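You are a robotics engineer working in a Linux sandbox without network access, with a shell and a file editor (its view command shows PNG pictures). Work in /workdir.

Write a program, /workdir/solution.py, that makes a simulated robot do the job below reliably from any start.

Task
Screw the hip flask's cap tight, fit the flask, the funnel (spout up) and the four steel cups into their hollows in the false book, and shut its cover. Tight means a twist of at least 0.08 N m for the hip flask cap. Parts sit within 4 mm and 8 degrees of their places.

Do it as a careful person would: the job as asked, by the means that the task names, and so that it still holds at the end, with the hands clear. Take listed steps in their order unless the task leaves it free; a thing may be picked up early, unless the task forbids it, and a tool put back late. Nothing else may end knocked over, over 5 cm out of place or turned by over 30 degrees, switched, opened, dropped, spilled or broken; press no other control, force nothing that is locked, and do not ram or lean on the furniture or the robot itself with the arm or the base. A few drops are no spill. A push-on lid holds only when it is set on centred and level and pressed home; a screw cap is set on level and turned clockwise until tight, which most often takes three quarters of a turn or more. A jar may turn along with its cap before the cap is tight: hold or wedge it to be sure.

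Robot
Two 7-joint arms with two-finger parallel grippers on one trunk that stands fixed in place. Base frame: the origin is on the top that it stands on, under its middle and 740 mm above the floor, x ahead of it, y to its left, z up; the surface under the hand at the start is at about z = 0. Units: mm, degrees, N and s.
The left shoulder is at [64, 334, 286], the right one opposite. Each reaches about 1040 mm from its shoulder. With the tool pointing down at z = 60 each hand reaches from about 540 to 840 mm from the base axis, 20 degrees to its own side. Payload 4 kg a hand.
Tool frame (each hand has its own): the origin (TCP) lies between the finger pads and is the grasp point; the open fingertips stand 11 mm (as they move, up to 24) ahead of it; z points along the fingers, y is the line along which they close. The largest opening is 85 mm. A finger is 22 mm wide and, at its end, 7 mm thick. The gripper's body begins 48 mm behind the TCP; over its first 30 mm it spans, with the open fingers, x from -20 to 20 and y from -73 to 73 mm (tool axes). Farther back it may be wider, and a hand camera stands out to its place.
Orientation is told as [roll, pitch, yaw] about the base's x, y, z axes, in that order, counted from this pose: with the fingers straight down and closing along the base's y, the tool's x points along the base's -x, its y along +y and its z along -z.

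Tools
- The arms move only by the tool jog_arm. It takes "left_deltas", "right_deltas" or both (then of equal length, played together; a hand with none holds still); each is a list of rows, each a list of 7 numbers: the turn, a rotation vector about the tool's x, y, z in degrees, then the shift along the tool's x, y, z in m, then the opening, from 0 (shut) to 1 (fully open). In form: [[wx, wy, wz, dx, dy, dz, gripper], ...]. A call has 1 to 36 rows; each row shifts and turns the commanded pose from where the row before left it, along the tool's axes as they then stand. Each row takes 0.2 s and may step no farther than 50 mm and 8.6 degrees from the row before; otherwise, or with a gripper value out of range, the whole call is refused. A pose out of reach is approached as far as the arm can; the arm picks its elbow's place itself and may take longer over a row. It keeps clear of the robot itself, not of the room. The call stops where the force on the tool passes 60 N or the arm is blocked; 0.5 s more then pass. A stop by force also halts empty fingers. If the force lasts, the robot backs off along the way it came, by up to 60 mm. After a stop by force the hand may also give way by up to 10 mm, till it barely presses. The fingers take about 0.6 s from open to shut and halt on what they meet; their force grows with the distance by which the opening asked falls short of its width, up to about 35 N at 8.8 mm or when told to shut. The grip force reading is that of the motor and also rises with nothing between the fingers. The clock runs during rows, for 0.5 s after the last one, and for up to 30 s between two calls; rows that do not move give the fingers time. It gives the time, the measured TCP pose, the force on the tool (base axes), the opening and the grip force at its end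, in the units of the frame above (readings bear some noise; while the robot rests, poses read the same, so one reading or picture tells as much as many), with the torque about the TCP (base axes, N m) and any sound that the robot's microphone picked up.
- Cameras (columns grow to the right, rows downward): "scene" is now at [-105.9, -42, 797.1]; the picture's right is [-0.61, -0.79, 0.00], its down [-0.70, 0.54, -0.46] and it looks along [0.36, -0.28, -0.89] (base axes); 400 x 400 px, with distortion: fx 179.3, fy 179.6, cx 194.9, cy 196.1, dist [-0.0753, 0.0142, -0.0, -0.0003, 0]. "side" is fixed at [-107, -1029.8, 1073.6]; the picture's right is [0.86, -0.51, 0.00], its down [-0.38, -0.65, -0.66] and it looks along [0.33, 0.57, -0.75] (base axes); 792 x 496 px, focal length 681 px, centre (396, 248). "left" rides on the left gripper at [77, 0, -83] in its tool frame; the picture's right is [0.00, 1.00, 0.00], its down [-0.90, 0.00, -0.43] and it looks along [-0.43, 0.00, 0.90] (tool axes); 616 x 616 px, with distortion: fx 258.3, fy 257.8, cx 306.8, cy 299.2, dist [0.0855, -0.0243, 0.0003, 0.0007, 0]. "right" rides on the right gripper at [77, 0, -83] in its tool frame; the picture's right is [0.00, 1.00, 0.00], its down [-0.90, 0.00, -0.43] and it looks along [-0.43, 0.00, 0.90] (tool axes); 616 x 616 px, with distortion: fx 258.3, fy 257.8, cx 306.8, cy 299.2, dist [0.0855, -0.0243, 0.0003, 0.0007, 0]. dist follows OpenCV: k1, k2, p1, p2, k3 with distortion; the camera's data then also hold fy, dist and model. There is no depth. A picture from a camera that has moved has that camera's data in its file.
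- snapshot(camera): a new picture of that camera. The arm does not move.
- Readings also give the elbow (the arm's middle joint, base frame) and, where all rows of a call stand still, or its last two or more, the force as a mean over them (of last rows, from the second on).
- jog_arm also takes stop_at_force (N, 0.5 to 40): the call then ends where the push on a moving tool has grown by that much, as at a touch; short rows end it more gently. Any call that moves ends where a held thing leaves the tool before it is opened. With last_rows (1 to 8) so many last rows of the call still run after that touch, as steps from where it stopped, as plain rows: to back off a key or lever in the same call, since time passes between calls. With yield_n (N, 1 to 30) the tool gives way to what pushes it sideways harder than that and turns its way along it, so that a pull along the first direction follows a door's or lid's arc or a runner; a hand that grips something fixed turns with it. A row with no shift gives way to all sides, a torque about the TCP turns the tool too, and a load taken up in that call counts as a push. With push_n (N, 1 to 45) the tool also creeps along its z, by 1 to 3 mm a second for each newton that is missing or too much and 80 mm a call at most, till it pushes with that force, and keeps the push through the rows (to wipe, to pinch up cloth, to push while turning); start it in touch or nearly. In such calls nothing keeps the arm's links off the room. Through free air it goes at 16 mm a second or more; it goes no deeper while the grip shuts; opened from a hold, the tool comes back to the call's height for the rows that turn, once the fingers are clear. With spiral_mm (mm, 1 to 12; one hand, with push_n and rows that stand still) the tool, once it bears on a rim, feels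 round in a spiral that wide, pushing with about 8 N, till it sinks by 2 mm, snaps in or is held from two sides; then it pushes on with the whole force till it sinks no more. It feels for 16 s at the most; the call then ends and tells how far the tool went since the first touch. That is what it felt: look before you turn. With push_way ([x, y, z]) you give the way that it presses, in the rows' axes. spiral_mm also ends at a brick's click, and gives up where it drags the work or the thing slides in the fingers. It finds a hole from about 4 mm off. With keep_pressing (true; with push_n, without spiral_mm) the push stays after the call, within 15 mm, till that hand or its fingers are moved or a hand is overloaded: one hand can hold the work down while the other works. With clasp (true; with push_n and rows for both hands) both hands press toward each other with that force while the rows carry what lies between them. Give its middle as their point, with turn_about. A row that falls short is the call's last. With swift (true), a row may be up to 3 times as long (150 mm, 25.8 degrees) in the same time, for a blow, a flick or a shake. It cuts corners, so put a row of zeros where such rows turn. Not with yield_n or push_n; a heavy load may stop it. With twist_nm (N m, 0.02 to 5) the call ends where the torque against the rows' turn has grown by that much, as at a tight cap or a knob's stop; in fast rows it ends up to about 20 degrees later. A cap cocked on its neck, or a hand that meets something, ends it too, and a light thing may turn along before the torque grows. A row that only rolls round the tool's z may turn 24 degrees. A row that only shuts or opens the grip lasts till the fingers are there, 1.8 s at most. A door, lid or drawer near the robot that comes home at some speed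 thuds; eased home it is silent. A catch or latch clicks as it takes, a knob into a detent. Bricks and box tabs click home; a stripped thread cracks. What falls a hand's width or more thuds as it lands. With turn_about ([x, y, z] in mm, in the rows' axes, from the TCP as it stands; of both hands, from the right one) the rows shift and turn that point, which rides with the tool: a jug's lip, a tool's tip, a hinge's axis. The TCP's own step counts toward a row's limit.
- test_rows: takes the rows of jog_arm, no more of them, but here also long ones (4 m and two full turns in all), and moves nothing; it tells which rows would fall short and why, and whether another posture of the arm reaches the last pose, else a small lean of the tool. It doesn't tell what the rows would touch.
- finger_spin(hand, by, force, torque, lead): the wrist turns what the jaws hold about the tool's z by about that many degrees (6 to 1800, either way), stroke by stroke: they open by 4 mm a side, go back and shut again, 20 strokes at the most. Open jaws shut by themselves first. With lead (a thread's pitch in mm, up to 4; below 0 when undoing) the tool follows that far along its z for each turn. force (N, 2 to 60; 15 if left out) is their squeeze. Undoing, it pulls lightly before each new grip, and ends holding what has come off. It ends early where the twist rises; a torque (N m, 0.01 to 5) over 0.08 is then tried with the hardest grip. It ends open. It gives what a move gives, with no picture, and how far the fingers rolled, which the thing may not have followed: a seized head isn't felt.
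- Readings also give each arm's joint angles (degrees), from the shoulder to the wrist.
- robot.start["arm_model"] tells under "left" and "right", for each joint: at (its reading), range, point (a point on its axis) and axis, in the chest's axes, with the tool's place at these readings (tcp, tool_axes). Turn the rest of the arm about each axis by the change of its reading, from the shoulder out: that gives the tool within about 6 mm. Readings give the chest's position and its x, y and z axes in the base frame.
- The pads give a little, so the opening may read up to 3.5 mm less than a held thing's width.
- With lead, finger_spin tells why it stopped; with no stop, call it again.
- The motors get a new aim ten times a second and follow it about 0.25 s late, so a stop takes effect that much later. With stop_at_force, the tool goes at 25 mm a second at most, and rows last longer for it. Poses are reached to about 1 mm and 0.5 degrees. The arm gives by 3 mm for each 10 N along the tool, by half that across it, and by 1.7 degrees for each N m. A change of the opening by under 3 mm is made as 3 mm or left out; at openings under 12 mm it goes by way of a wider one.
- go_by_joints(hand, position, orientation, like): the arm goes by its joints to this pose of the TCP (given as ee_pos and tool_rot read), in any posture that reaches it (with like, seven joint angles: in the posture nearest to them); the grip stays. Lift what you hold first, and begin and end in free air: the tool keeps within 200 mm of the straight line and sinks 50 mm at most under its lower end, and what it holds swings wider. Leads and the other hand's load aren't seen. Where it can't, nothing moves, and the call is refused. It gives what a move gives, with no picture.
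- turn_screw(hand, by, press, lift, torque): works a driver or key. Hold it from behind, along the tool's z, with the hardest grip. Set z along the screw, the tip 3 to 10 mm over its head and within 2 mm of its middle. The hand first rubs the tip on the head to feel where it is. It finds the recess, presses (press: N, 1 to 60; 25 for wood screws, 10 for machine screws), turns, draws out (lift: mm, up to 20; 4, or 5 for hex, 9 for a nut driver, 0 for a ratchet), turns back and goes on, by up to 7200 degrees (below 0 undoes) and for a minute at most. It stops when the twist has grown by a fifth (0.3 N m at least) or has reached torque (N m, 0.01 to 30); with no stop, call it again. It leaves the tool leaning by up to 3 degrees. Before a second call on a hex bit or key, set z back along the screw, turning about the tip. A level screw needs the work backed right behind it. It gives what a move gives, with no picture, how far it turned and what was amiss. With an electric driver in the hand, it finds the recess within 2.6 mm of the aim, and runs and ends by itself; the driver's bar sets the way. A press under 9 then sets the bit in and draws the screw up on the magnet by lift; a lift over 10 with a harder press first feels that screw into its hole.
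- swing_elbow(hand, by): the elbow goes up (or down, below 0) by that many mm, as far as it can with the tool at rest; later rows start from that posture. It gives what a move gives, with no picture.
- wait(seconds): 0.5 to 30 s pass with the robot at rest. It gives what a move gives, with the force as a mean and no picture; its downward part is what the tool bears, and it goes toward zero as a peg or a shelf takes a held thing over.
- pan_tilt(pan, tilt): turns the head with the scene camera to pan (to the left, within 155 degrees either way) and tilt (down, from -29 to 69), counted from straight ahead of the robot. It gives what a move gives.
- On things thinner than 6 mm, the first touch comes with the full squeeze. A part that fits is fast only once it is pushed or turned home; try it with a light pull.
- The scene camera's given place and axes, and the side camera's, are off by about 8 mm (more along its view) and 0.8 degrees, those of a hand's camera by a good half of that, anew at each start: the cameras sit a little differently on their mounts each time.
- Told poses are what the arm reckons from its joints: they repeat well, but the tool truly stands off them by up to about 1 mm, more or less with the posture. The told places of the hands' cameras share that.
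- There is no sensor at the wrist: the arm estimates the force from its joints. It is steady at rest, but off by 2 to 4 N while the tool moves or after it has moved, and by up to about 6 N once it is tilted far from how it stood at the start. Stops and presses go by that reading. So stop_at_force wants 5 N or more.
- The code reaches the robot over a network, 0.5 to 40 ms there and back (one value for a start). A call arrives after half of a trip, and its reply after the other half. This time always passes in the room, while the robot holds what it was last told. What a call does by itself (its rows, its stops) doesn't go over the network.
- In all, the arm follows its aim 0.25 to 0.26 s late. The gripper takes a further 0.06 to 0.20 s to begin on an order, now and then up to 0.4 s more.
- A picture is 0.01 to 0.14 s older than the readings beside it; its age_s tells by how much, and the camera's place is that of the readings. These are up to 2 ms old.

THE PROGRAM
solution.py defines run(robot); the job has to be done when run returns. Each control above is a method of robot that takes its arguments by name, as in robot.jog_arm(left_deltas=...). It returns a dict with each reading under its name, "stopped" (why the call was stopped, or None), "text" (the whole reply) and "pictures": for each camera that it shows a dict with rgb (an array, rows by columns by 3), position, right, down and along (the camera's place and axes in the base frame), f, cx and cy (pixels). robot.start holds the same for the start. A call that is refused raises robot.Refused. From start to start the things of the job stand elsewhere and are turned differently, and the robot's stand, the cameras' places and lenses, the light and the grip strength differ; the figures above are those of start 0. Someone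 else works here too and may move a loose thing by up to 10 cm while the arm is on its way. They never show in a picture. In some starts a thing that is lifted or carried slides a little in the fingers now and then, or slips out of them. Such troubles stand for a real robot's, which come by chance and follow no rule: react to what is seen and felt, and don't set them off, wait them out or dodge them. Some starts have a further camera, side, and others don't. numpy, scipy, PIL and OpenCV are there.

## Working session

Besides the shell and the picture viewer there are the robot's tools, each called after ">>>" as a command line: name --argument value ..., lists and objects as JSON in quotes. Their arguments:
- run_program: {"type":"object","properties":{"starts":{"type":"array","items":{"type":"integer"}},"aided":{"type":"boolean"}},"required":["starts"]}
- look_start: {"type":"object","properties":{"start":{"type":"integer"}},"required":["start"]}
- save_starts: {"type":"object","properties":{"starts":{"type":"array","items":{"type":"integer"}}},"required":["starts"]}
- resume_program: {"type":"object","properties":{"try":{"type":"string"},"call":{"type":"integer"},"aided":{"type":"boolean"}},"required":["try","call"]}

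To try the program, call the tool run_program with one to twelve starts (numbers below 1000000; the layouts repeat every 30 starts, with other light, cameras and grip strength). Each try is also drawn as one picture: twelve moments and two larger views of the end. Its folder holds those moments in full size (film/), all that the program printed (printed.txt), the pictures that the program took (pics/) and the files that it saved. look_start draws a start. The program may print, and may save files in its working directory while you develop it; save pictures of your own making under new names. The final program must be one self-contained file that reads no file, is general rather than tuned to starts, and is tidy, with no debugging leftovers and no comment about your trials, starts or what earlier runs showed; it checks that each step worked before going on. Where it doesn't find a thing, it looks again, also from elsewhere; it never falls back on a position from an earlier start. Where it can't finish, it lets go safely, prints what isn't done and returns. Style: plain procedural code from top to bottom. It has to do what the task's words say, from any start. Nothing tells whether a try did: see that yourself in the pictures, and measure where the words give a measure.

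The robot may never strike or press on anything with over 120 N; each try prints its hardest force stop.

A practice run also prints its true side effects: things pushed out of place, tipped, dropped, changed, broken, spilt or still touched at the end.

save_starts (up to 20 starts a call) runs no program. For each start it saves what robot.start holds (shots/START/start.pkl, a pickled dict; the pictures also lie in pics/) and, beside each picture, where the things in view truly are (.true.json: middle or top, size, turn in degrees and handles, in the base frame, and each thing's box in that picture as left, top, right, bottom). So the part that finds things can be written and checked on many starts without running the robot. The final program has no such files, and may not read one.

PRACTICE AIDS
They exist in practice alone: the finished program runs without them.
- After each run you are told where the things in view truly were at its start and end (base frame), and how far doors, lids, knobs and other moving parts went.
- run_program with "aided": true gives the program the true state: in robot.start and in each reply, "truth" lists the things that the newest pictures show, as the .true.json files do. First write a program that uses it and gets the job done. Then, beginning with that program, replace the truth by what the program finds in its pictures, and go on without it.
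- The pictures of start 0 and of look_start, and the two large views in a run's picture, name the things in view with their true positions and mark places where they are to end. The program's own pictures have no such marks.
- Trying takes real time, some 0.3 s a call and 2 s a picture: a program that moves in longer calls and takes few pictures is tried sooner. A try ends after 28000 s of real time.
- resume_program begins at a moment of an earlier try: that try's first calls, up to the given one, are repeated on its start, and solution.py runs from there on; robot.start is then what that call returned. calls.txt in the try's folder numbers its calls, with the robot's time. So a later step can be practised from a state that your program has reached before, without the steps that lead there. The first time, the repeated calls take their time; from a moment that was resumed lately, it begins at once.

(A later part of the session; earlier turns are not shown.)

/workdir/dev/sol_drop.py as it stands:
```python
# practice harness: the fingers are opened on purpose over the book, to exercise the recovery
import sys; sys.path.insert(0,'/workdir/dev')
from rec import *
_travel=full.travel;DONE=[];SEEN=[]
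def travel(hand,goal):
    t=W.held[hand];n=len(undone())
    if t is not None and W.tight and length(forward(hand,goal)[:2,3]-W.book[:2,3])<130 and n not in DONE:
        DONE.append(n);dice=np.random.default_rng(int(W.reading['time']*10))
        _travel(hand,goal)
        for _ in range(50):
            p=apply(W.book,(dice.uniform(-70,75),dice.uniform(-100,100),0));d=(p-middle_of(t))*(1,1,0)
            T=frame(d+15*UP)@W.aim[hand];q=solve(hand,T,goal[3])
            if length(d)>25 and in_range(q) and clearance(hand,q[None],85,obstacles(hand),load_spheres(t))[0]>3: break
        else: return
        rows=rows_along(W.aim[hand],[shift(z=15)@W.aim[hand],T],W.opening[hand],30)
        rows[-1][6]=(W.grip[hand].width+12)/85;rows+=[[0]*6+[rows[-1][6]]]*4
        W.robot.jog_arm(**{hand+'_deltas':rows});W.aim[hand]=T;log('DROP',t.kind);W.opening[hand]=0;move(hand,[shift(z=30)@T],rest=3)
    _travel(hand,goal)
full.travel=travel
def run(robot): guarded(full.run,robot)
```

>>> run_program --starts '[17,20,22,25]' --aided true

```text
start 17: the program ran to its end; ended at 746 s after 443 calls; force stops 0; side effects: none; picture: runs/032_start17/film.png
truly, at the start (base frame, mm): false book middle [375.0, -274.0, 24.0], turned -129.0 degrees; hip flask middle [334.0, -447.0, 53.0], turned 161.0 degrees; small steel funnel middle [224.0, -342.0, 19.0], turned -67.0 degrees; steel cup middle [361.0, -597.0, 18.0], turned 89.0 degrees; steel cup middle [411.0, -677.0, 18.0], turned 41.0 degrees; steel cup middle [207.0, -472.0, 18.0], turned -172.0 degrees; steel cup middle [144.0, -146.0, 18.0], turned 22.0 degrees; hip flask cap middle [433.0, -566.0, 8.0], turned 108.0 degrees; book cover middle [481.0, -145.0, 94.0], turned to 150.0 degrees (shut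 0.0, open 150.0)
truly, at the end (base frame, mm): false book middle [373.0, -277.0, 24.0], turned -128.0 degrees; hip flask middle [363.0, -230.0, 16.0], turned 52.0 degrees; small steel funnel middle [400.0, -323.0, 37.0], turned 40.0 degrees; steel cup middle [365.0, -329.0, 24.0], turned 31.0 degrees; steel cup middle [409.0, -364.0, 24.0], turned 121.0 degrees; steel cup middle [444.0, -321.0, 34.0], turned -122.0 degrees; steel cup middle [282.0, -262.0, 24.0], turned -28.0 degrees; hip flask cap middle [403.0, -261.0, 16.0], turned 52.0 degrees
truly, parts that move: book cover turns from 0 (shut) to 150 (open) degrees: 150 at the start, 150 to 150 on the way, 150 at the end
At 278 s: the capped flask has slipped out of the fingers.
At 384 s: the funnel has slipped out of the fingers.
At 441 s: the cup has slipped out of the fingers.
At 525 s: the cup has slipped out of the fingers.
At 671 s: the cup has slipped out of the fingers.
At 737 s: there is no way to move the cup.
At 737 s: there is no way to move the cup.
At 737 s: there is no way to move the cup.
At 737 s: there is no way to move the cup.
At 737 s: there is no way to move the cup.
At 737 s: there is no way to move the cup.
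Not done: a cup is not in its hollow; the cover is not shut.
real 1072 sim 746.5

start 20: the program ran to its end; ended at 2418 s after 930 calls; force stops 0; side effects: none; picture: runs/032_start20/film.png
truly, at the start (base frame, mm): false book middle [360.0, -342.0, 24.0], turned -136.0 degrees; hip flask middle [427.0, -517.0, 53.0], turned -119.0 degrees; small steel funnel middle [219.0, -532.0, 19.0], turned 97.0 degrees; steel cup middle [423.0, -645.0, 18.0], turned -67.0 degrees; steel cup middle [491.0, -621.0, 18.0], turned -168.0 degrees; steel cup middle [151.0, -451.0, 18.0], turned 168.0 degrees; steel cup middle [151.0, -299.0, 18.0], turned 7.0 degrees; hip flask cap middle [412.0, -713.0, 8.0], turned 74.0 degrees; book cover middle [480.0, -225.0, 94.0], turned to 150.0 degrees (shut 0.0, open 150.0)
truly, at the end (base frame, mm): false book middle [360.0, -342.0, 24.0], turned -136.0 degrees; hip flask middle [222.0, -237.0, 32.0], turned 45.0 degrees; small steel funnel middle [219.0, -532.0, 19.0], turned 97.0 degrees; steel cup middle [423.0, -645.0, 18.0], turned -67.0 degrees; steel cup middle [491.0, -621.0, 18.0], turned -168.0 degrees; steel cup middle [151.0, -451.0, 18.0], turned 168.0 degrees; steel cup middle [151.0, -299.0, 18.0], turned 7.0 degrees; hip flask cap middle [254.0, -270.0, 54.0], turned -73.0 degrees
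truly, parts that move: book cover turns from 0 (shut) to 150 (open) degrees: 150 at the start, 91.4 to 150 on the way, 91.4 at the end
At 294 s: the capped flask has slipped out of the fingers.
At 664 s: a capped flask is nowhere to be seen.
At 845 s: a capped flask is nowhere to be seen.
At 1033 s: a capped flask is nowhere to be seen.
At 1238 s: a capped flask is nowhere to be seen.
At 1482 s: the capped flask is not where it was.
At 1588 s: the capped flask is not where it was.
At 1717 s: the capped flask is not where it was.
At 1835 s: the capped flask is not where it was.
At 2200 s: a capped flask is nowhere to be seen.
At 2384 s: a capped flask is nowhere to be seen.
Not done: a capped flask is not in its hollow; a cup is not in its hollow; a cup is not in its hollow; a funnel is not in its hollow; a cup is not in its hollow; a cup is not in its hollow; the cover is not shut.
real 4086 sim 2418.4

start 22: the program ran to its end; ended at 1310 s after 809 calls; force stops 0; side effects: wk cup4 on the floor; picture: runs/032_start22/film.png
truly, at the start (base frame, mm): false book middle [427.0, -380.0, 24.0], turned -150.0 degrees; hip flask middle [225.0, -531.0, 53.0], turned 125.0 degrees; small steel funnel middle [470.0, -685.0, 19.0], turned 125.0 degrees; steel cup middle [315.0, -582.0, 18.0], turned -158.0 degrees; steel cup middle [548.0, -565.0, 18.0], turned 147.0 degrees; steel cup middle [-27.0, -157.0, 18.0], turned -153.0 degrees; steel cup middle [158.0, -342.0, 18.0], turned -39.0 degrees; hip flask cap middle [311.0, -474.0, 8.0], turned 100.0 degrees; book cover middle [572.0, -295.0, 94.0], turned to 150.0 degrees (shut 0.0, open 150.0)
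truly, at the end (base frame, mm): false book middle [428.0, -381.0, 24.0], turned -150.0 degrees; hip flask middle [435.0, -334.0, 16.0], turned -150.0 degrees; small steel funnel middle [392.0, -431.0, 37.0], turned 135.0 degrees; steel cup middle [496.0, -386.0, 34.0], turned 36.0 degrees; steel cup middle [375.0, -381.0, 24.0], turned 107.0 degrees; steel cup middle [423.0, -469.0, 32.0], turned 46.0 degrees; steel cup middle [646.0, -765.0, -724.0], turned 70.0 degrees; hip flask cap middle [460.0, -378.0, 16.0], turned 30.0 degrees
truly, parts that move: book cover turns from 0 (shut) to 150 (open) degrees: 150 at the start, 150 to 150 on the way, 150 at the end
At 122 s: the cap has slipped out of the fingers.
At 152 s: the cap did not come to lie between the fingers.
At 354 s: the capped flask has slipped out of the fingers.
At 509 s: the funnel has slipped out of the fingers.
At 572 s: the cup has slipped out of the fingers.
At 647 s: the cup has slid in the fingers.
At 661 s: the cup is not where it was.
At 721 s: the cup has slipped out of the fingers.
At 801 s: the cup has slid in the fingers.
At 806 s: the cup has slipped out of the fingers.
At 846 s: the cup has slid in the fingers.
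At 879 s: the cup has slid in the fingers.
At 884 s: the cup has slipped out of the fingers.
At 969 s: the cup has slipped out of the fingers.
At 1032 s: the cup is not where it was.
At 1077 s: the cup is not where it was.
At 1136 s: the cup has slipped out of the fingers.
At 1184 s: the cup is not where it was.
At 1252 s: the cup is not where it was.
At 1286 s: there is no way to move the cup.
At 1286 s: there is no way to move the cup.
At 1286 s: there is no way to move the cup.
At 1286 s: there is no way to move the cup.
Not done: a cup is not in its hollow; a cup is not in its hollow; a cup is not in its hollow; the cover is not shut.
real 1756 sim 1310.4

start 25: the program ran to its end; ended at 1427 s after 874 calls; force stops 0; side effects: none; picture: runs/032_start25/film.png
truly, at the start (base frame, mm): false book middle [296.0, -274.0, 24.0], turned 142.0 degrees; hip flask middle [579.0, -653.0, 53.0], turned -92.0 degrees; small steel funnel middle [449.0, -497.0, 19.0], turned -142.0 degrees; steel cup middle [443.0, -724.0, 18.0], turned -42.0 degrees; steel cup middle [310.0, -645.0, 18.0], turned -103.0 degrees; steel cup middle [55.0, -225.0, 18.0], turned -12.0 degrees; steel cup middle [122.0, -149.0, 18.0], turned 23.0 degrees; hip flask cap middle [547.0, -550.0, 8.0], turned -52.0 degrees; book cover middle [428.0, -378.0, 94.0], turned to 150.0 degrees (shut 0.0, open 150.0)
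truly, at the end (base frame, mm): false book middle [279.0, -258.0, 24.0], turned 148.0 degrees; hip flask middle [322.0, -243.0, 16.0], turned -33.0 degrees; steel cup middle [255.0, -212.0, 24.0], turned 106.0 degrees; steel cup middle [196.0, -302.0, 24.0], turned -121.0 degrees; steel cup middle [284.0, -166.0, 24.0], turned 123.0 degrees; steel cup middle [225.0, -256.0, 24.0], turned -78.0 degrees; hip flask cap middle [295.0, -286.0, 16.0], turned -33.0 degrees
truly, parts that move: book cover turns from 0 (shut) to 150 (open) degrees: 150 at the start, 16.3 to 150 on the way, 18 at the end
At 281 s: the capped flask has slipped out of the fingers.
At 401 s: the funnel has slipped out of the fingers.
At 487 s: the funnel did not come to lie between the fingers.
At 544 s: the cup has slipped out of the fingers.
At 671 s: the cup has slipped out of the fingers.
At 815 s: the cup has slipped out of the fingers.
At 1004 s: the cup has slipped out of the fingers.
At 1191 s: the right hand did not get there: right hand out of reach, approached as far as the arm can: row 15 (row 15: the arm would meet the robot's body; short by 15.0 mm and 5.0 degrees).
At 1359 s: the cover is not to be seen.
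At 1373 s: the cover is not to be seen.
At 1385 s: the cover is not to be seen.
At 1397 s: the cover is not to be seen.
At 1409 s: the cover is not to be seen.
At 1421 s: the cover is not to be seen.
Not done: the cover is not shut.
real 1875 sim 1427.1
```

```bash
cd /workdir/dev; for s in 17 20 22 25; do echo "== $s"; grep "fit_fallen\|DROP\|sits_in.*True" ../runs/032_start$s/log.txt | tr -s ' ' | sed 's/fit_fallen //; s/capped flask/G/; s/ ([0-9]*s)//' | cut -c1-100 | head -19; done
```

```text
== 17
274.1 DROP G
307.7 G 0.45 [ 9 14 29] err[ 0.6 -1.3 1.4] tilt 89/90 pics 38
380.7 DROP funnel
419.3 sits_in_hollow funnel 0.47 True 
438.1 DROP cup
468.1 cup 0.55 [ 43 -10 34] err[-0.5 0.3 0.4] tilt 83/82 pics 61
522.1 DROP cup
571.3 cup 0.65 [-8 84 33] err[ 1.1 -0.1 -0.4] tilt 79/82 pics 76
667.8 DROP cup
694.6 cup 0.62 [45 78 54] err[ 0.3 -0.9 1.1] tilt 49/48 pics 93
== 20
290.2 DROP G
363.4 G 0.24 [-50 -63 64] err[120.6 -10.5 34.6] tilt 2/58 pics 39
404.7 G 0.27 [-203 18 178] err[287.7 32. 146.3] tilt 55/58 pics 42
663.8 G 0.29 [ 33 -95 76] err[ 42.3 -50.2 44. ] tilt 56/58 pics 68
845.1 G 0.24 [-78 95 94] err[ 252.1 -105.1 64.4] tilt 1/58 pics 91
1033.0 G 0.28 [ 27 -92 68] err[ 41.1 -40.8 29.6] tilt 114/58 pics 114
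1238.5 G 0.31 [ 26 -95 79] err[ 47.5 -44.1 46.8] tilt 52/58 pics 139
1425.5 G 0.43 [-80 92 96] err[ 251.4 -102.4 66.5] tilt 3/58 pics 162
1512.6 G 0.37 [ 25 -105 62] err[ 50.6 -51. 32.9] tilt 65/64 pics 172
1553.5 G 0.45 [-208 90 179] err[345.6 -22.3 149.7] tilt 66/64 pics 175
1638.6 G 0.29 [ 65 -47 78] err[ 61.1 -112.8 50.2] tilt 50/64 pics 183
1678.9 G 0.57 [-197 105 175] err[353. -43.3 149.6] tilt 5/64 pics 186
1760.2 G 0.28 [ 48 113 90] err[ 181.3 -225. 55.5] tilt 120/64 pics 194
1799.7 G 0.41 [-197 -90 179] err[212.8 97.6 151.3] tilt 50/64 pics 197
1882.0 G 0.22 [79 -9 64] err[ 70.9 -156.9 29.6] tilt 124/64 pics 205
1921.6 G 0.24 [-196 24 172] err[290.9 14.8 142.8] tilt 68/64 pics 208
2200.4 G 0.34 [ 26 -105 62] err[ 50.1 -51.4 32.9] tilt 65/64 pics 236
2384.2 G 0.28 [ 25 -107 62] err[ 48.7 -49.4 33. ] tilt 64/64 pics 259
== 22
350.5 DROP G
387.2 G 0.54 [-29 -48 24] err[-1. -0.5 2.2] tilt 98/97 pics 45
505.3 DROP funnel
552.1 sits_in_hollow funnel 0.48 True 
569.0 DROP cup
601.9 cup 0.64 [-4 36 34] err[-0.4 -0.9 0.3] tilt 81/82 pics 75
717.5 DROP cup
756.7 cup 0.63 [-58 -63 43] err[ 0.4 0.4 -0. ] tilt 19/20 pics 99
910.4 cup 0.36 [ 56 -78 41] err[-34.5 39.3 17.5] tilt 160/0 pics 130
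931.9 cup 0.47 [-215 103 145] err[215. 47.2 112. ] tilt 154/82 pics 133
997.2 cup 0.56 [-55 39 33] err[-0.2 -0.5 -0.6] tilt 81/82 pics 143
1059.3 cup 0.45 [-37 72 44] err[ 2.6 -38. 10.3] tilt 153/82 pics 150
1099.4 cup 0.57 [20 6 33] err[-0.2 -0. -0.4] tilt 81/82 pics 158
1162.8 cup 0.68 [50 73 30] err[-0.4 -0.5 -1.1] tilt 102/104 pics 168
1226.8 cup 0.43 [-25 75 43] err[ -7.2 -47.3 9.9] tilt 168/82 pics 178
1285.8 cup 0.41 [-49 74 46] err[ 13.3 -34.2 13. ] tilt 152/82 pics 186
== 25
277.6 DROP G
321.0 G 0.63 [ 4 -46 27] err[ 0. -0.6 -0.7] tilt 89/90 pics 37
396.7 DROP funnel
457.1 funnel 0.41 [-28 75 21] err[-117.4 -121.4 -14. ] tilt 3/17 pics 55
520.2 sits_in_hollow funnel 0.47 True 
540.5 DROP cup
608.1 cup 0.65 [-35 -58 46] err[ 0.1 0.1 -0.1] tilt 55/55 pics 79
667.6 DROP cup
729.7 cup 0.65 [-23 37 36] err[-0.6 -1.2 0.1] tilt 4/0 pics 97
811.0 DROP cup
839.4 cup 0.61 [15 74 33] err[ 0.1 -1.3 -0.1] tilt 83/82 pics 114
1000.3 DROP cup
1060.2 cup 0.30 [48 30 56] err[-4.3 0.9 4.1] tilt 49/31 pics 137
1085.6 cup 0.36 [-227 -81 160] err[ 217.4 -166.1 136.5] tilt 91/0 pics 140
1253.1 cup 0.63 [44 27 52] err[0.6 0.1 0.3] tilt 30/31 pics 167
1326.3 sits_in_hollow cup 0.46 True 
1326.3 sits_in_hollow cup 0.52 True 
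1326.3 sits_in_hollow G 0.54 True 
1326.3 sits_in_hollow funnel 0.39 True 
```

```bash
cd /workdir && wc -l src/*.py && cat src/00_head.py src/10_geom.py
```

```text
    41 src/00_head.py
   269 src/10_geom.py
   201 src/20_motion.py
   129 src/30_cam.py
   109 src/40_book.py
   130 src/45_things.py
   189 src/50_find.py
    98 src/55_fallen.py
   248 src/60_look.py
   402 src/70_carry.py
   123 src/75_cover.py
   205 src/80_cap.py
    20 src/85_pack.py
    82 src/90_run.py
  2246 total
"""Screw the cap on a hip flask, pack flask, funnel and cups into a false book and shut it.

Lengths are in mm and angles in degrees. A pose is a 4 x 4 matrix; most functions also take stacks of them.
"""
from itertools import product
from types import SimpleNamespace as Record

import cv2
import numpy as np
from scipy import ndimage
from scipy.spatial.transform import Rotation

OTHER = {"left": "right", "right": "left"}
UP = np.array([0.0, 0.0, 1.0])

# The arms, planned with the elbow straight up: base turn, shoulder, elbow, forearm roll, wrist bend, hand roll.
UPPER_ARM, FOREARM, HAND_LENGTH = 420.8, 314.3, 309.5
JOINT_SIGNS = {"left": np.array([-1, 1, 1, 1, 1, 1, 1]), "right": np.array([1, 1, -1, 1, -1, 1, -1])}
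JOINT_LOW = np.array([-168, -60, 14, -160, -111, -163])
JOINT_HIGH = np.array([168, 120, 142, 160, 111, 163])
FULL_OPENING = 85.0
CAMERA_PLACE = np.array([77.0, 0.0, -83.0])

WORK_LENGTH = 1200.0

# The book, in its own frame: origin under its middle, x from the hinge to the fore edge.
WALL_TOP, INSERT_TOP, LINING_TOP, HOLLOW_FLOOR = 47.0, 18.0, 7.6, 6.2
HINGE = np.array([-90.0, 0.0, 49.0])
COVER_WIDTH, COVER_OPEN, COVER_UPRIGHT, COVER_AJAR = 180.0, 150.0, 91.0, 3.5
CUP_HOLLOWS = [(47.0, y) for y in (-81.0, -27.0, 27.0, 81.0)]
FUNNEL_HOLLOW, FLASK_HOLLOW = (-29.0, 76.0), (-29.0, -42.4)
RELIEF_CORNER = (-330, -200)

# What is known of the robot and the room. It is filled in by run().
W = Record()


class Trouble(Exception):
    """A step did not work out."""


# ---------------------------------------------------------------- poses

def unit(v):
    return v / np.maximum(np.linalg.norm(v, axis=-1, keepdims=True), 1e-9)


def length(v):
    return np.linalg.norm(v, axis=-1)


def wrap(angle):
    return (angle + 180) % 360 - 180


def frame(place, axes=np.eye(3)):
    place = np.asarray(place, float)
    pose = np.zeros(np.broadcast_shapes(place.shape[:-1], axes.shape[:-2]) + (4, 4))
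    pose[..., :3, :3], pose[..., :3, 3], pose[..., 3, 3] = axes, place, 1
    return pose


def shift(x=0.0, y=0.0, z=0.0):
    return frame(np.stack(np.broadcast_arrays(x, y, z), -1))


def turn(axis, angle):
    i, j = {"x": (1, 2), "y": (2, 0), "z": (0, 1)}[axis]
    pose = shift(np.zeros(np.shape(angle)))
    c, s = np.cos(np.radians(angle)), np.sin(np.radians(angle))
    pose[..., i, i], pose[..., i, j], pose[..., j, i], pose[..., j, j] = c, -s, s, c
    return pose


def nudge(step):
    """The pose of a shift (first three numbers) and a rotation vector (last three)."""
    step = np.asarray(step, float)
    return frame(step[..., :3], Rotation.from_rotvec(step[..., 3:], degrees=True).as_matrix())


def inverse(pose):
    axes = np.swapaxes(pose[..., :3, :3], -1, -2)
    return frame(-(axes @ pose[..., :3, 3:])[..., 0], axes)


def step_between(a, b):
    """The step for nudge() that leads from pose a to pose b, in the axes of a."""
    change = inverse(a) @ b
    return np.concatenate([change[..., :3, 3], Rotation.from_matrix(change[..., :3, :3]).as_rotvec(degrees=True)], -1)


def apply(pose, points):
    points = np.asarray(points, float)
    moved = np.atleast_2d(points) @ np.swapaxes(pose[..., :3, :3], -1, -2) + pose[..., None, :3, 3]
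    return moved[..., 0, :] if points.ndim == 1 else moved


def pointing(place, z, y):
    """A pose with the given z axis and its y axis as near to y as can be."""
    z = unit(np.asarray(z, float))
    x = unit(np.cross(y, z))
    return frame(place, np.stack(np.broadcast_arrays(x, np.cross(z, x), z), -1))


def angle_between(a, b):
    return np.degrees(np.arccos(np.clip(np.sum(unit(a) * unit(b), -1), -1, 1)))


def combinations(*choices):
    return [grid.ravel() for grid in np.meshgrid(*choices, indexing="ij")]


def hand_down(yaw=0.0, tilt=0.0):
    """The tool pointing down, its camera on the side away from the heading yaw, leant about the closing line."""
    return turn("z", yaw) @ turn("y", 180 + np.asarray(tilt))


# ---------------------------------------------------------------- the arms

def tool_pose(hand):
    axes = Rotation.from_euler("xyz", W.reading[hand + "_tool_rot"], degrees=True).as_matrix()
    return frame(W.reading[hand + "_ee_pos"], axes) @ hand_down()


def elbow_frame(hand, joints):
    return frame(W.shoulder[hand]) @ turn("z", joints[..., 0]) @ turn("y", joints[..., 1]) @ shift(z=UPPER_ARM)


def forward(hand, joints):
    wrist = elbow_frame(hand, joints) @ turn("y", joints[..., 2]) @ shift(z=FOREARM) @ turn("z", joints[..., 3])
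    return wrist @ turn("y", joints[..., 4]) @ turn("z", joints[..., 5] + 180) @ shift(z=HAND_LENGTH)


def solve(hand, pose, roll=None):
    """The joints for a pose. Of the two wrist postures, the one with the forearm's roll nearer to roll is taken."""
    wrist = pose[..., :3, 3] - HAND_LENGTH * pose[..., :3, 2] - W.shoulder[hand]
    bend = np.arccos(np.clip((length(wrist) ** 2 - UPPER_ARM ** 2 - FOREARM ** 2) / (2 * UPPER_ARM * FOREARM), -1, 1))
    lean = np.arctan2(length(wrist[..., :2]), wrist[..., 2])
    lean = lean - np.arctan2(FOREARM * np.sin(bend), UPPER_ARM + FOREARM * np.cos(bend))
    arm = np.degrees(np.stack([np.arctan2(wrist[..., 1], wrist[..., 0]), lean, bend], -1))
    rest = turn("y", -arm[..., 1] - arm[..., 2]) @ turn("z", -arm[..., 0]) @ pose @ turn("z", 180)
    plain = np.degrees(np.stack([np.arctan2(rest[..., 1, 2], rest[..., 0, 2]), np.arccos(np.clip(rest[..., 2, 2], -1, 1)),
                                 np.arctan2(rest[..., 2, 1], -rest[..., 2, 0])], -1))
    flip = np.abs(plain[..., 0]) > 115 if roll is None else np.abs(wrap(plain[..., 0] - roll)) > 90
    return np.concatenate([arm, np.where(flip[..., None], wrap(plain * [1, -1, 1] + [180, 0, 180]), plain)], -1)


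def in_range(joints):
    return np.all((joints >= JOINT_LOW) & (joints <= JOINT_HIGH), -1)


def follow(hand, poses):
    """The joints for a run of poses without a change of the wrist's posture, and whether the arm can do that."""
    joints = solve(hand, poses, solve(hand, poses[..., :1, :, :])[..., 3])
    return joints, in_range(joints).all(-1) & (np.abs(np.diff(joints, axis=-2)).max((-1, -2)) < 45)


def joints_now(hand):
    read = np.delete(JOINT_SIGNS[hand] * W.reading[hand + "_joint angles"], 2)
    return read + wrap(solve(hand, W.aim[hand], read[3]) - read)


def strain(joints):
    """A cost for postures near a joint's end or with the wrist nearly straight."""
    room = np.minimum(joints - JOINT_LOW, JOINT_HIGH - joints)
    return np.sum(np.clip(1 - room / 12, 0, 1), -1) + np.clip(1 - np.abs(joints[..., 4]) / 25, 0, 1) * 2


def effort(a, b):
    """About how many seconds the way between two postures takes."""
    return np.max(np.abs(a - b) / [30, 25, 30, 40, 40, 45], -1)


def fingertip(opening):
    """How far the fingertips stand ahead of the TCP."""
    return np.sqrt(57.5 ** 2 - (opening / 2 - 5.7) ** 2) - 33.0


def hand_spheres(opening):
    """The gripper, its camera and the wrist as rows of x, y, z, radius in the tool frame."""
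    half, tip = opening / 2, fingertip(opening)
    knuckle = np.array([45 + 0.4 * half, -60 - 0.62 * half])
    side = [(x, half + 3.6, tip - z, 3.7) for x in (-8, 0, 8) for z in (3.2, 10, 18, 26, 34)]
    side += [(x, half + y, tip - z, r) for x in (-7, 7) for y, z, r in ((7.5, 26, 5.5), (7.5, 37, 6.5), (18, 45, 7), (25.5, 51, 7))]
    side += [(x, half + 7.5, tip - 44.5, 7) for x in (-13, 13)]
    side += [(x, half / 2 + 10, tip / 2 - 61, 9) for x in (-11, 11)]
    side += [(0, *(knuckle + share * ([half + 25.5, tip - 51] - knuckle)), 12) for share in (0, 0.35, 0.7)]
    side += [(x, 20, -82, 20) for x in (-14, 14)] + [(52, 24, -178, 26)]
    middle = [(0, 0, -112, 43), (0, 0, -150, 42), (0, 0, -190, 45), (0, 0, -230, 46), (0, 0, -270, 50),
              (0, 0, -HAND_LENGTH, 58), (82, 0, -95, 21), (55, 0, -105, 16)]
    return np.vstack([side, np.multiply(side, [1, -1, 1, 1]), middle])


# ---------------------------------------------------------------- obstacles

def solid(pose, half, corner=0.0, name=""):
    """A box about the pose's origin whose edges along z are rounded; a cylinder is a box that is all corner."""
    return Record(inverse=inverse(pose), half=np.array(half, float), corner=corner, name=name)


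def block(pose, x, y, z, corner=0.0, name=""):
    spans = np.array([x, y, z], float)
    return solid(pose @ frame(spans.mean(1)), np.ptp(spans, axis=1) / 2, corner, name)


def rod(a, b, radius, name=""):
    a, b = np.asarray(a, float), np.asarray(b, float)
    return solid(pointing((a + b) / 2, b - a, [0.31, 0.87, 0.38]), (radius, radius, length(b - a) / 2), radius, name)


def distance_to(body, points):
    over = np.abs(points @ body.inverse[:3, :3].T + body.inverse[:3, 3]) - body.half
    x, y, z = over[..., 0] + body.corner, over[..., 1] + body.corner, over[..., 2]
    flat = np.hypot(np.maximum(x, 0), np.maximum(y, 0)) + np.minimum(np.maximum(x, y), 0) - body.corner
    return np.hypot(np.maximum(flat, 0), np.maximum(z, 0)) + np.minimum(np.maximum(flat, z), 0)


def hidden(viewer, points, bodies, margin=0.0):
    """Which points have one of the bodies, grown by the margin, between them and the viewer."""
    viewer, points = np.broadcast_arrays(viewer, np.atleast_2d(points))
    result = np.zeros(points.shape[:-1], bool)
    for body in bodies:
        start = apply(body.inverse, viewer)
        way = apply(body.inverse, points) - start + 1e-9
        reach = (body.half + margin) / np.abs(way)
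        enter, leave = np.max(-start / way - reach, -1).clip(0), np.min(-start / way + reach, -1).clip(None, 1)
        hit = enter < leave
        if body.corner and hit.any():
            shares = np.linspace(enter[hit], leave[hit], 7)[1:-1, :, None]
            hit[hit] = distance_to(body, viewer[hit] + shares * (points[hit] - viewer[hit])).min(0) < margin
        result |= hit
    return result


def cover_frame(angle):
    """The frame of the cover: origin on the hinge, x toward the free edge, z out of the outer face."""
    return W.book @ frame(HINGE) @ turn("y", -np.asarray(angle))


def book_solids():
    if W.book is None:
        return []
    walls = [((-90, -77), (-119, 119)), ((77, 87), (-119, 119)), ((-85, 87), (-119, -110)), ((-85, 87), (110, 119))]
    bodies = [block(W.book, x, y, (0, WALL_TOP), name="book") for x, y in walls]
    bodies.append(block(W.book, (-90, 90), (-122, 122), (0, 5), name="book"))
    return bodies + [block(cover_frame(W.cover), (0, COVER_WIDTH), (-122, 122), (-3, 3), name="cover")]


def stand_solids():
    """The parts of the robot that never move."""
    bodies = [rod((0, 0, 0), (0, 0, 90), 48, "trunk"), block(np.eye(4), (-110, 78), (-30, 30), (80, 125), 12, "trunk"),
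              rod((0, 0, 110), (-170, 0, 760), 24, "trunk"), solid(frame(W.head), (110, 110, 90), 110, "head")]
    for shoulder in W.shoulder.values():
        bodies += [rod(shoulder * [1, 1, 0], shoulder, 48, "foot"), rod(shoulder - 100 * UP, shoulder + 55 * UP, 70, "foot")]
    return bodies


def arm_solids(hand, joints=None):
    """An arm in a posture, or else as it now stands."""
    pose, elbow = tool_pose(hand), np.array(W.reading[hand + "_elbow"])
    if joints is not None:
        pose, elbow = forward(hand, joints), elbow_frame(hand, joints)[:3, 3]
    wrist, half = apply(pose, (0, 0, -HAND_LENGTH)), W.reading[hand + "_width"] / 2
    return [rod(W.shoulder[hand], elbow, 62, "arm"), rod(elbow, wrist, 58, "arm"),
            solid(frame(elbow), (70, 70, 60), 70, "arm"), solid(frame(wrist), (62, 62, 58), 62, "arm"),
            block(pose, (-46, 46), (-46, 46), (-HAND_LENGTH, -63), 46, "arm"),
            block(pose, (30, 78), (-50, 50), (-205, -150), 20, "arm"), block(pose, (30, 100), (-16, 16), (-120, -75), 0, "arm"),
            block(pose, (-20, 20), (-58 - 0.36 * half, 58 + 0.36 * half), (-100, -15), 0, "arm"),
            block(pose, (-11, 11), (-half - 12, half + 12), (-20, fingertip(2 * half)), 0, "arm")]


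def obstacles(hand, without=(), other_arm=True):
    """All that the hand has to keep clear of, but for the things named."""
    bodies = book_solids() + stand_solids() + W.walls + W.clutter
    if W.book is not None:
        bodies += [block(W.book, (-77, 77), y, (0, INSERT_TOP), name="insert") for y in ((-110, -60), (-24, 110))]
    if other_arm:
        bodies += arm_solids(OTHER[hand])
    for thing in W.things:
        if thing is not W.held[hand] and not any(thing is other for other in without):
            bodies += thing_solids(thing)
    return bodies


def gaps(centres, radii, bodies):
    """For each set of spheres, the least distance to the bodies, less the berth that each sort of body is given."""
    least = np.full(centres.shape[:-2], 60.0)
    middle = (centres.min(-2) + centres.max(-2)) / 2
    extent = np.max(length(centres - middle[..., None, :]) + radii, -1)
    for body in bodies:
        berth = {"wall": 15, "arm": 12, "trunk": 8, "foot": 12, "clutter": 8}.get(body.name, 0)
        near = distance_to(body, middle) - extent - berth < least
        if near.any():
            least[near] = np.minimum(least[near], np.min(distance_to(body, centres[near]) - radii, -1) - berth)
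    return least


def clearance(hand, joints, opening, bodies, load=None):
    """How far the arm, in each of the postures, stays from the bodies. Touching the table counts as a clash too."""
    pose, elbow = forward(hand, joints), elbow_frame(hand, joints)[:, None, :3, 3]
    spheres = hand_spheres(opening) if load is None else np.vstack([hand_spheres(opening), load])
    centres = apply(pose, spheres[:, :3])
    over_table = np.min(centres[..., 2] - spheres[:, 3] * np.where(spheres[:, 3] > 6, 1.15, 1), -1)
    least = np.minimum(gaps(centres, spheres[:, 3], bodies), np.where(over_table < 1.2, over_table - 1.2, 60))
    shares = np.linspace(0, 0.8, 5)[:, None]
    links = np.concatenate([elbow + shares * (apply(pose, [(0, 0, -HAND_LENGTH)]) - elbow),
                            elbow + shares[1:4] * (W.shoulder[hand] - elbow)], 1)
    return np.minimum(least, gaps(links, 70.0, [body for body in bodies if body.name not in ("foot", "unseen")]))
```

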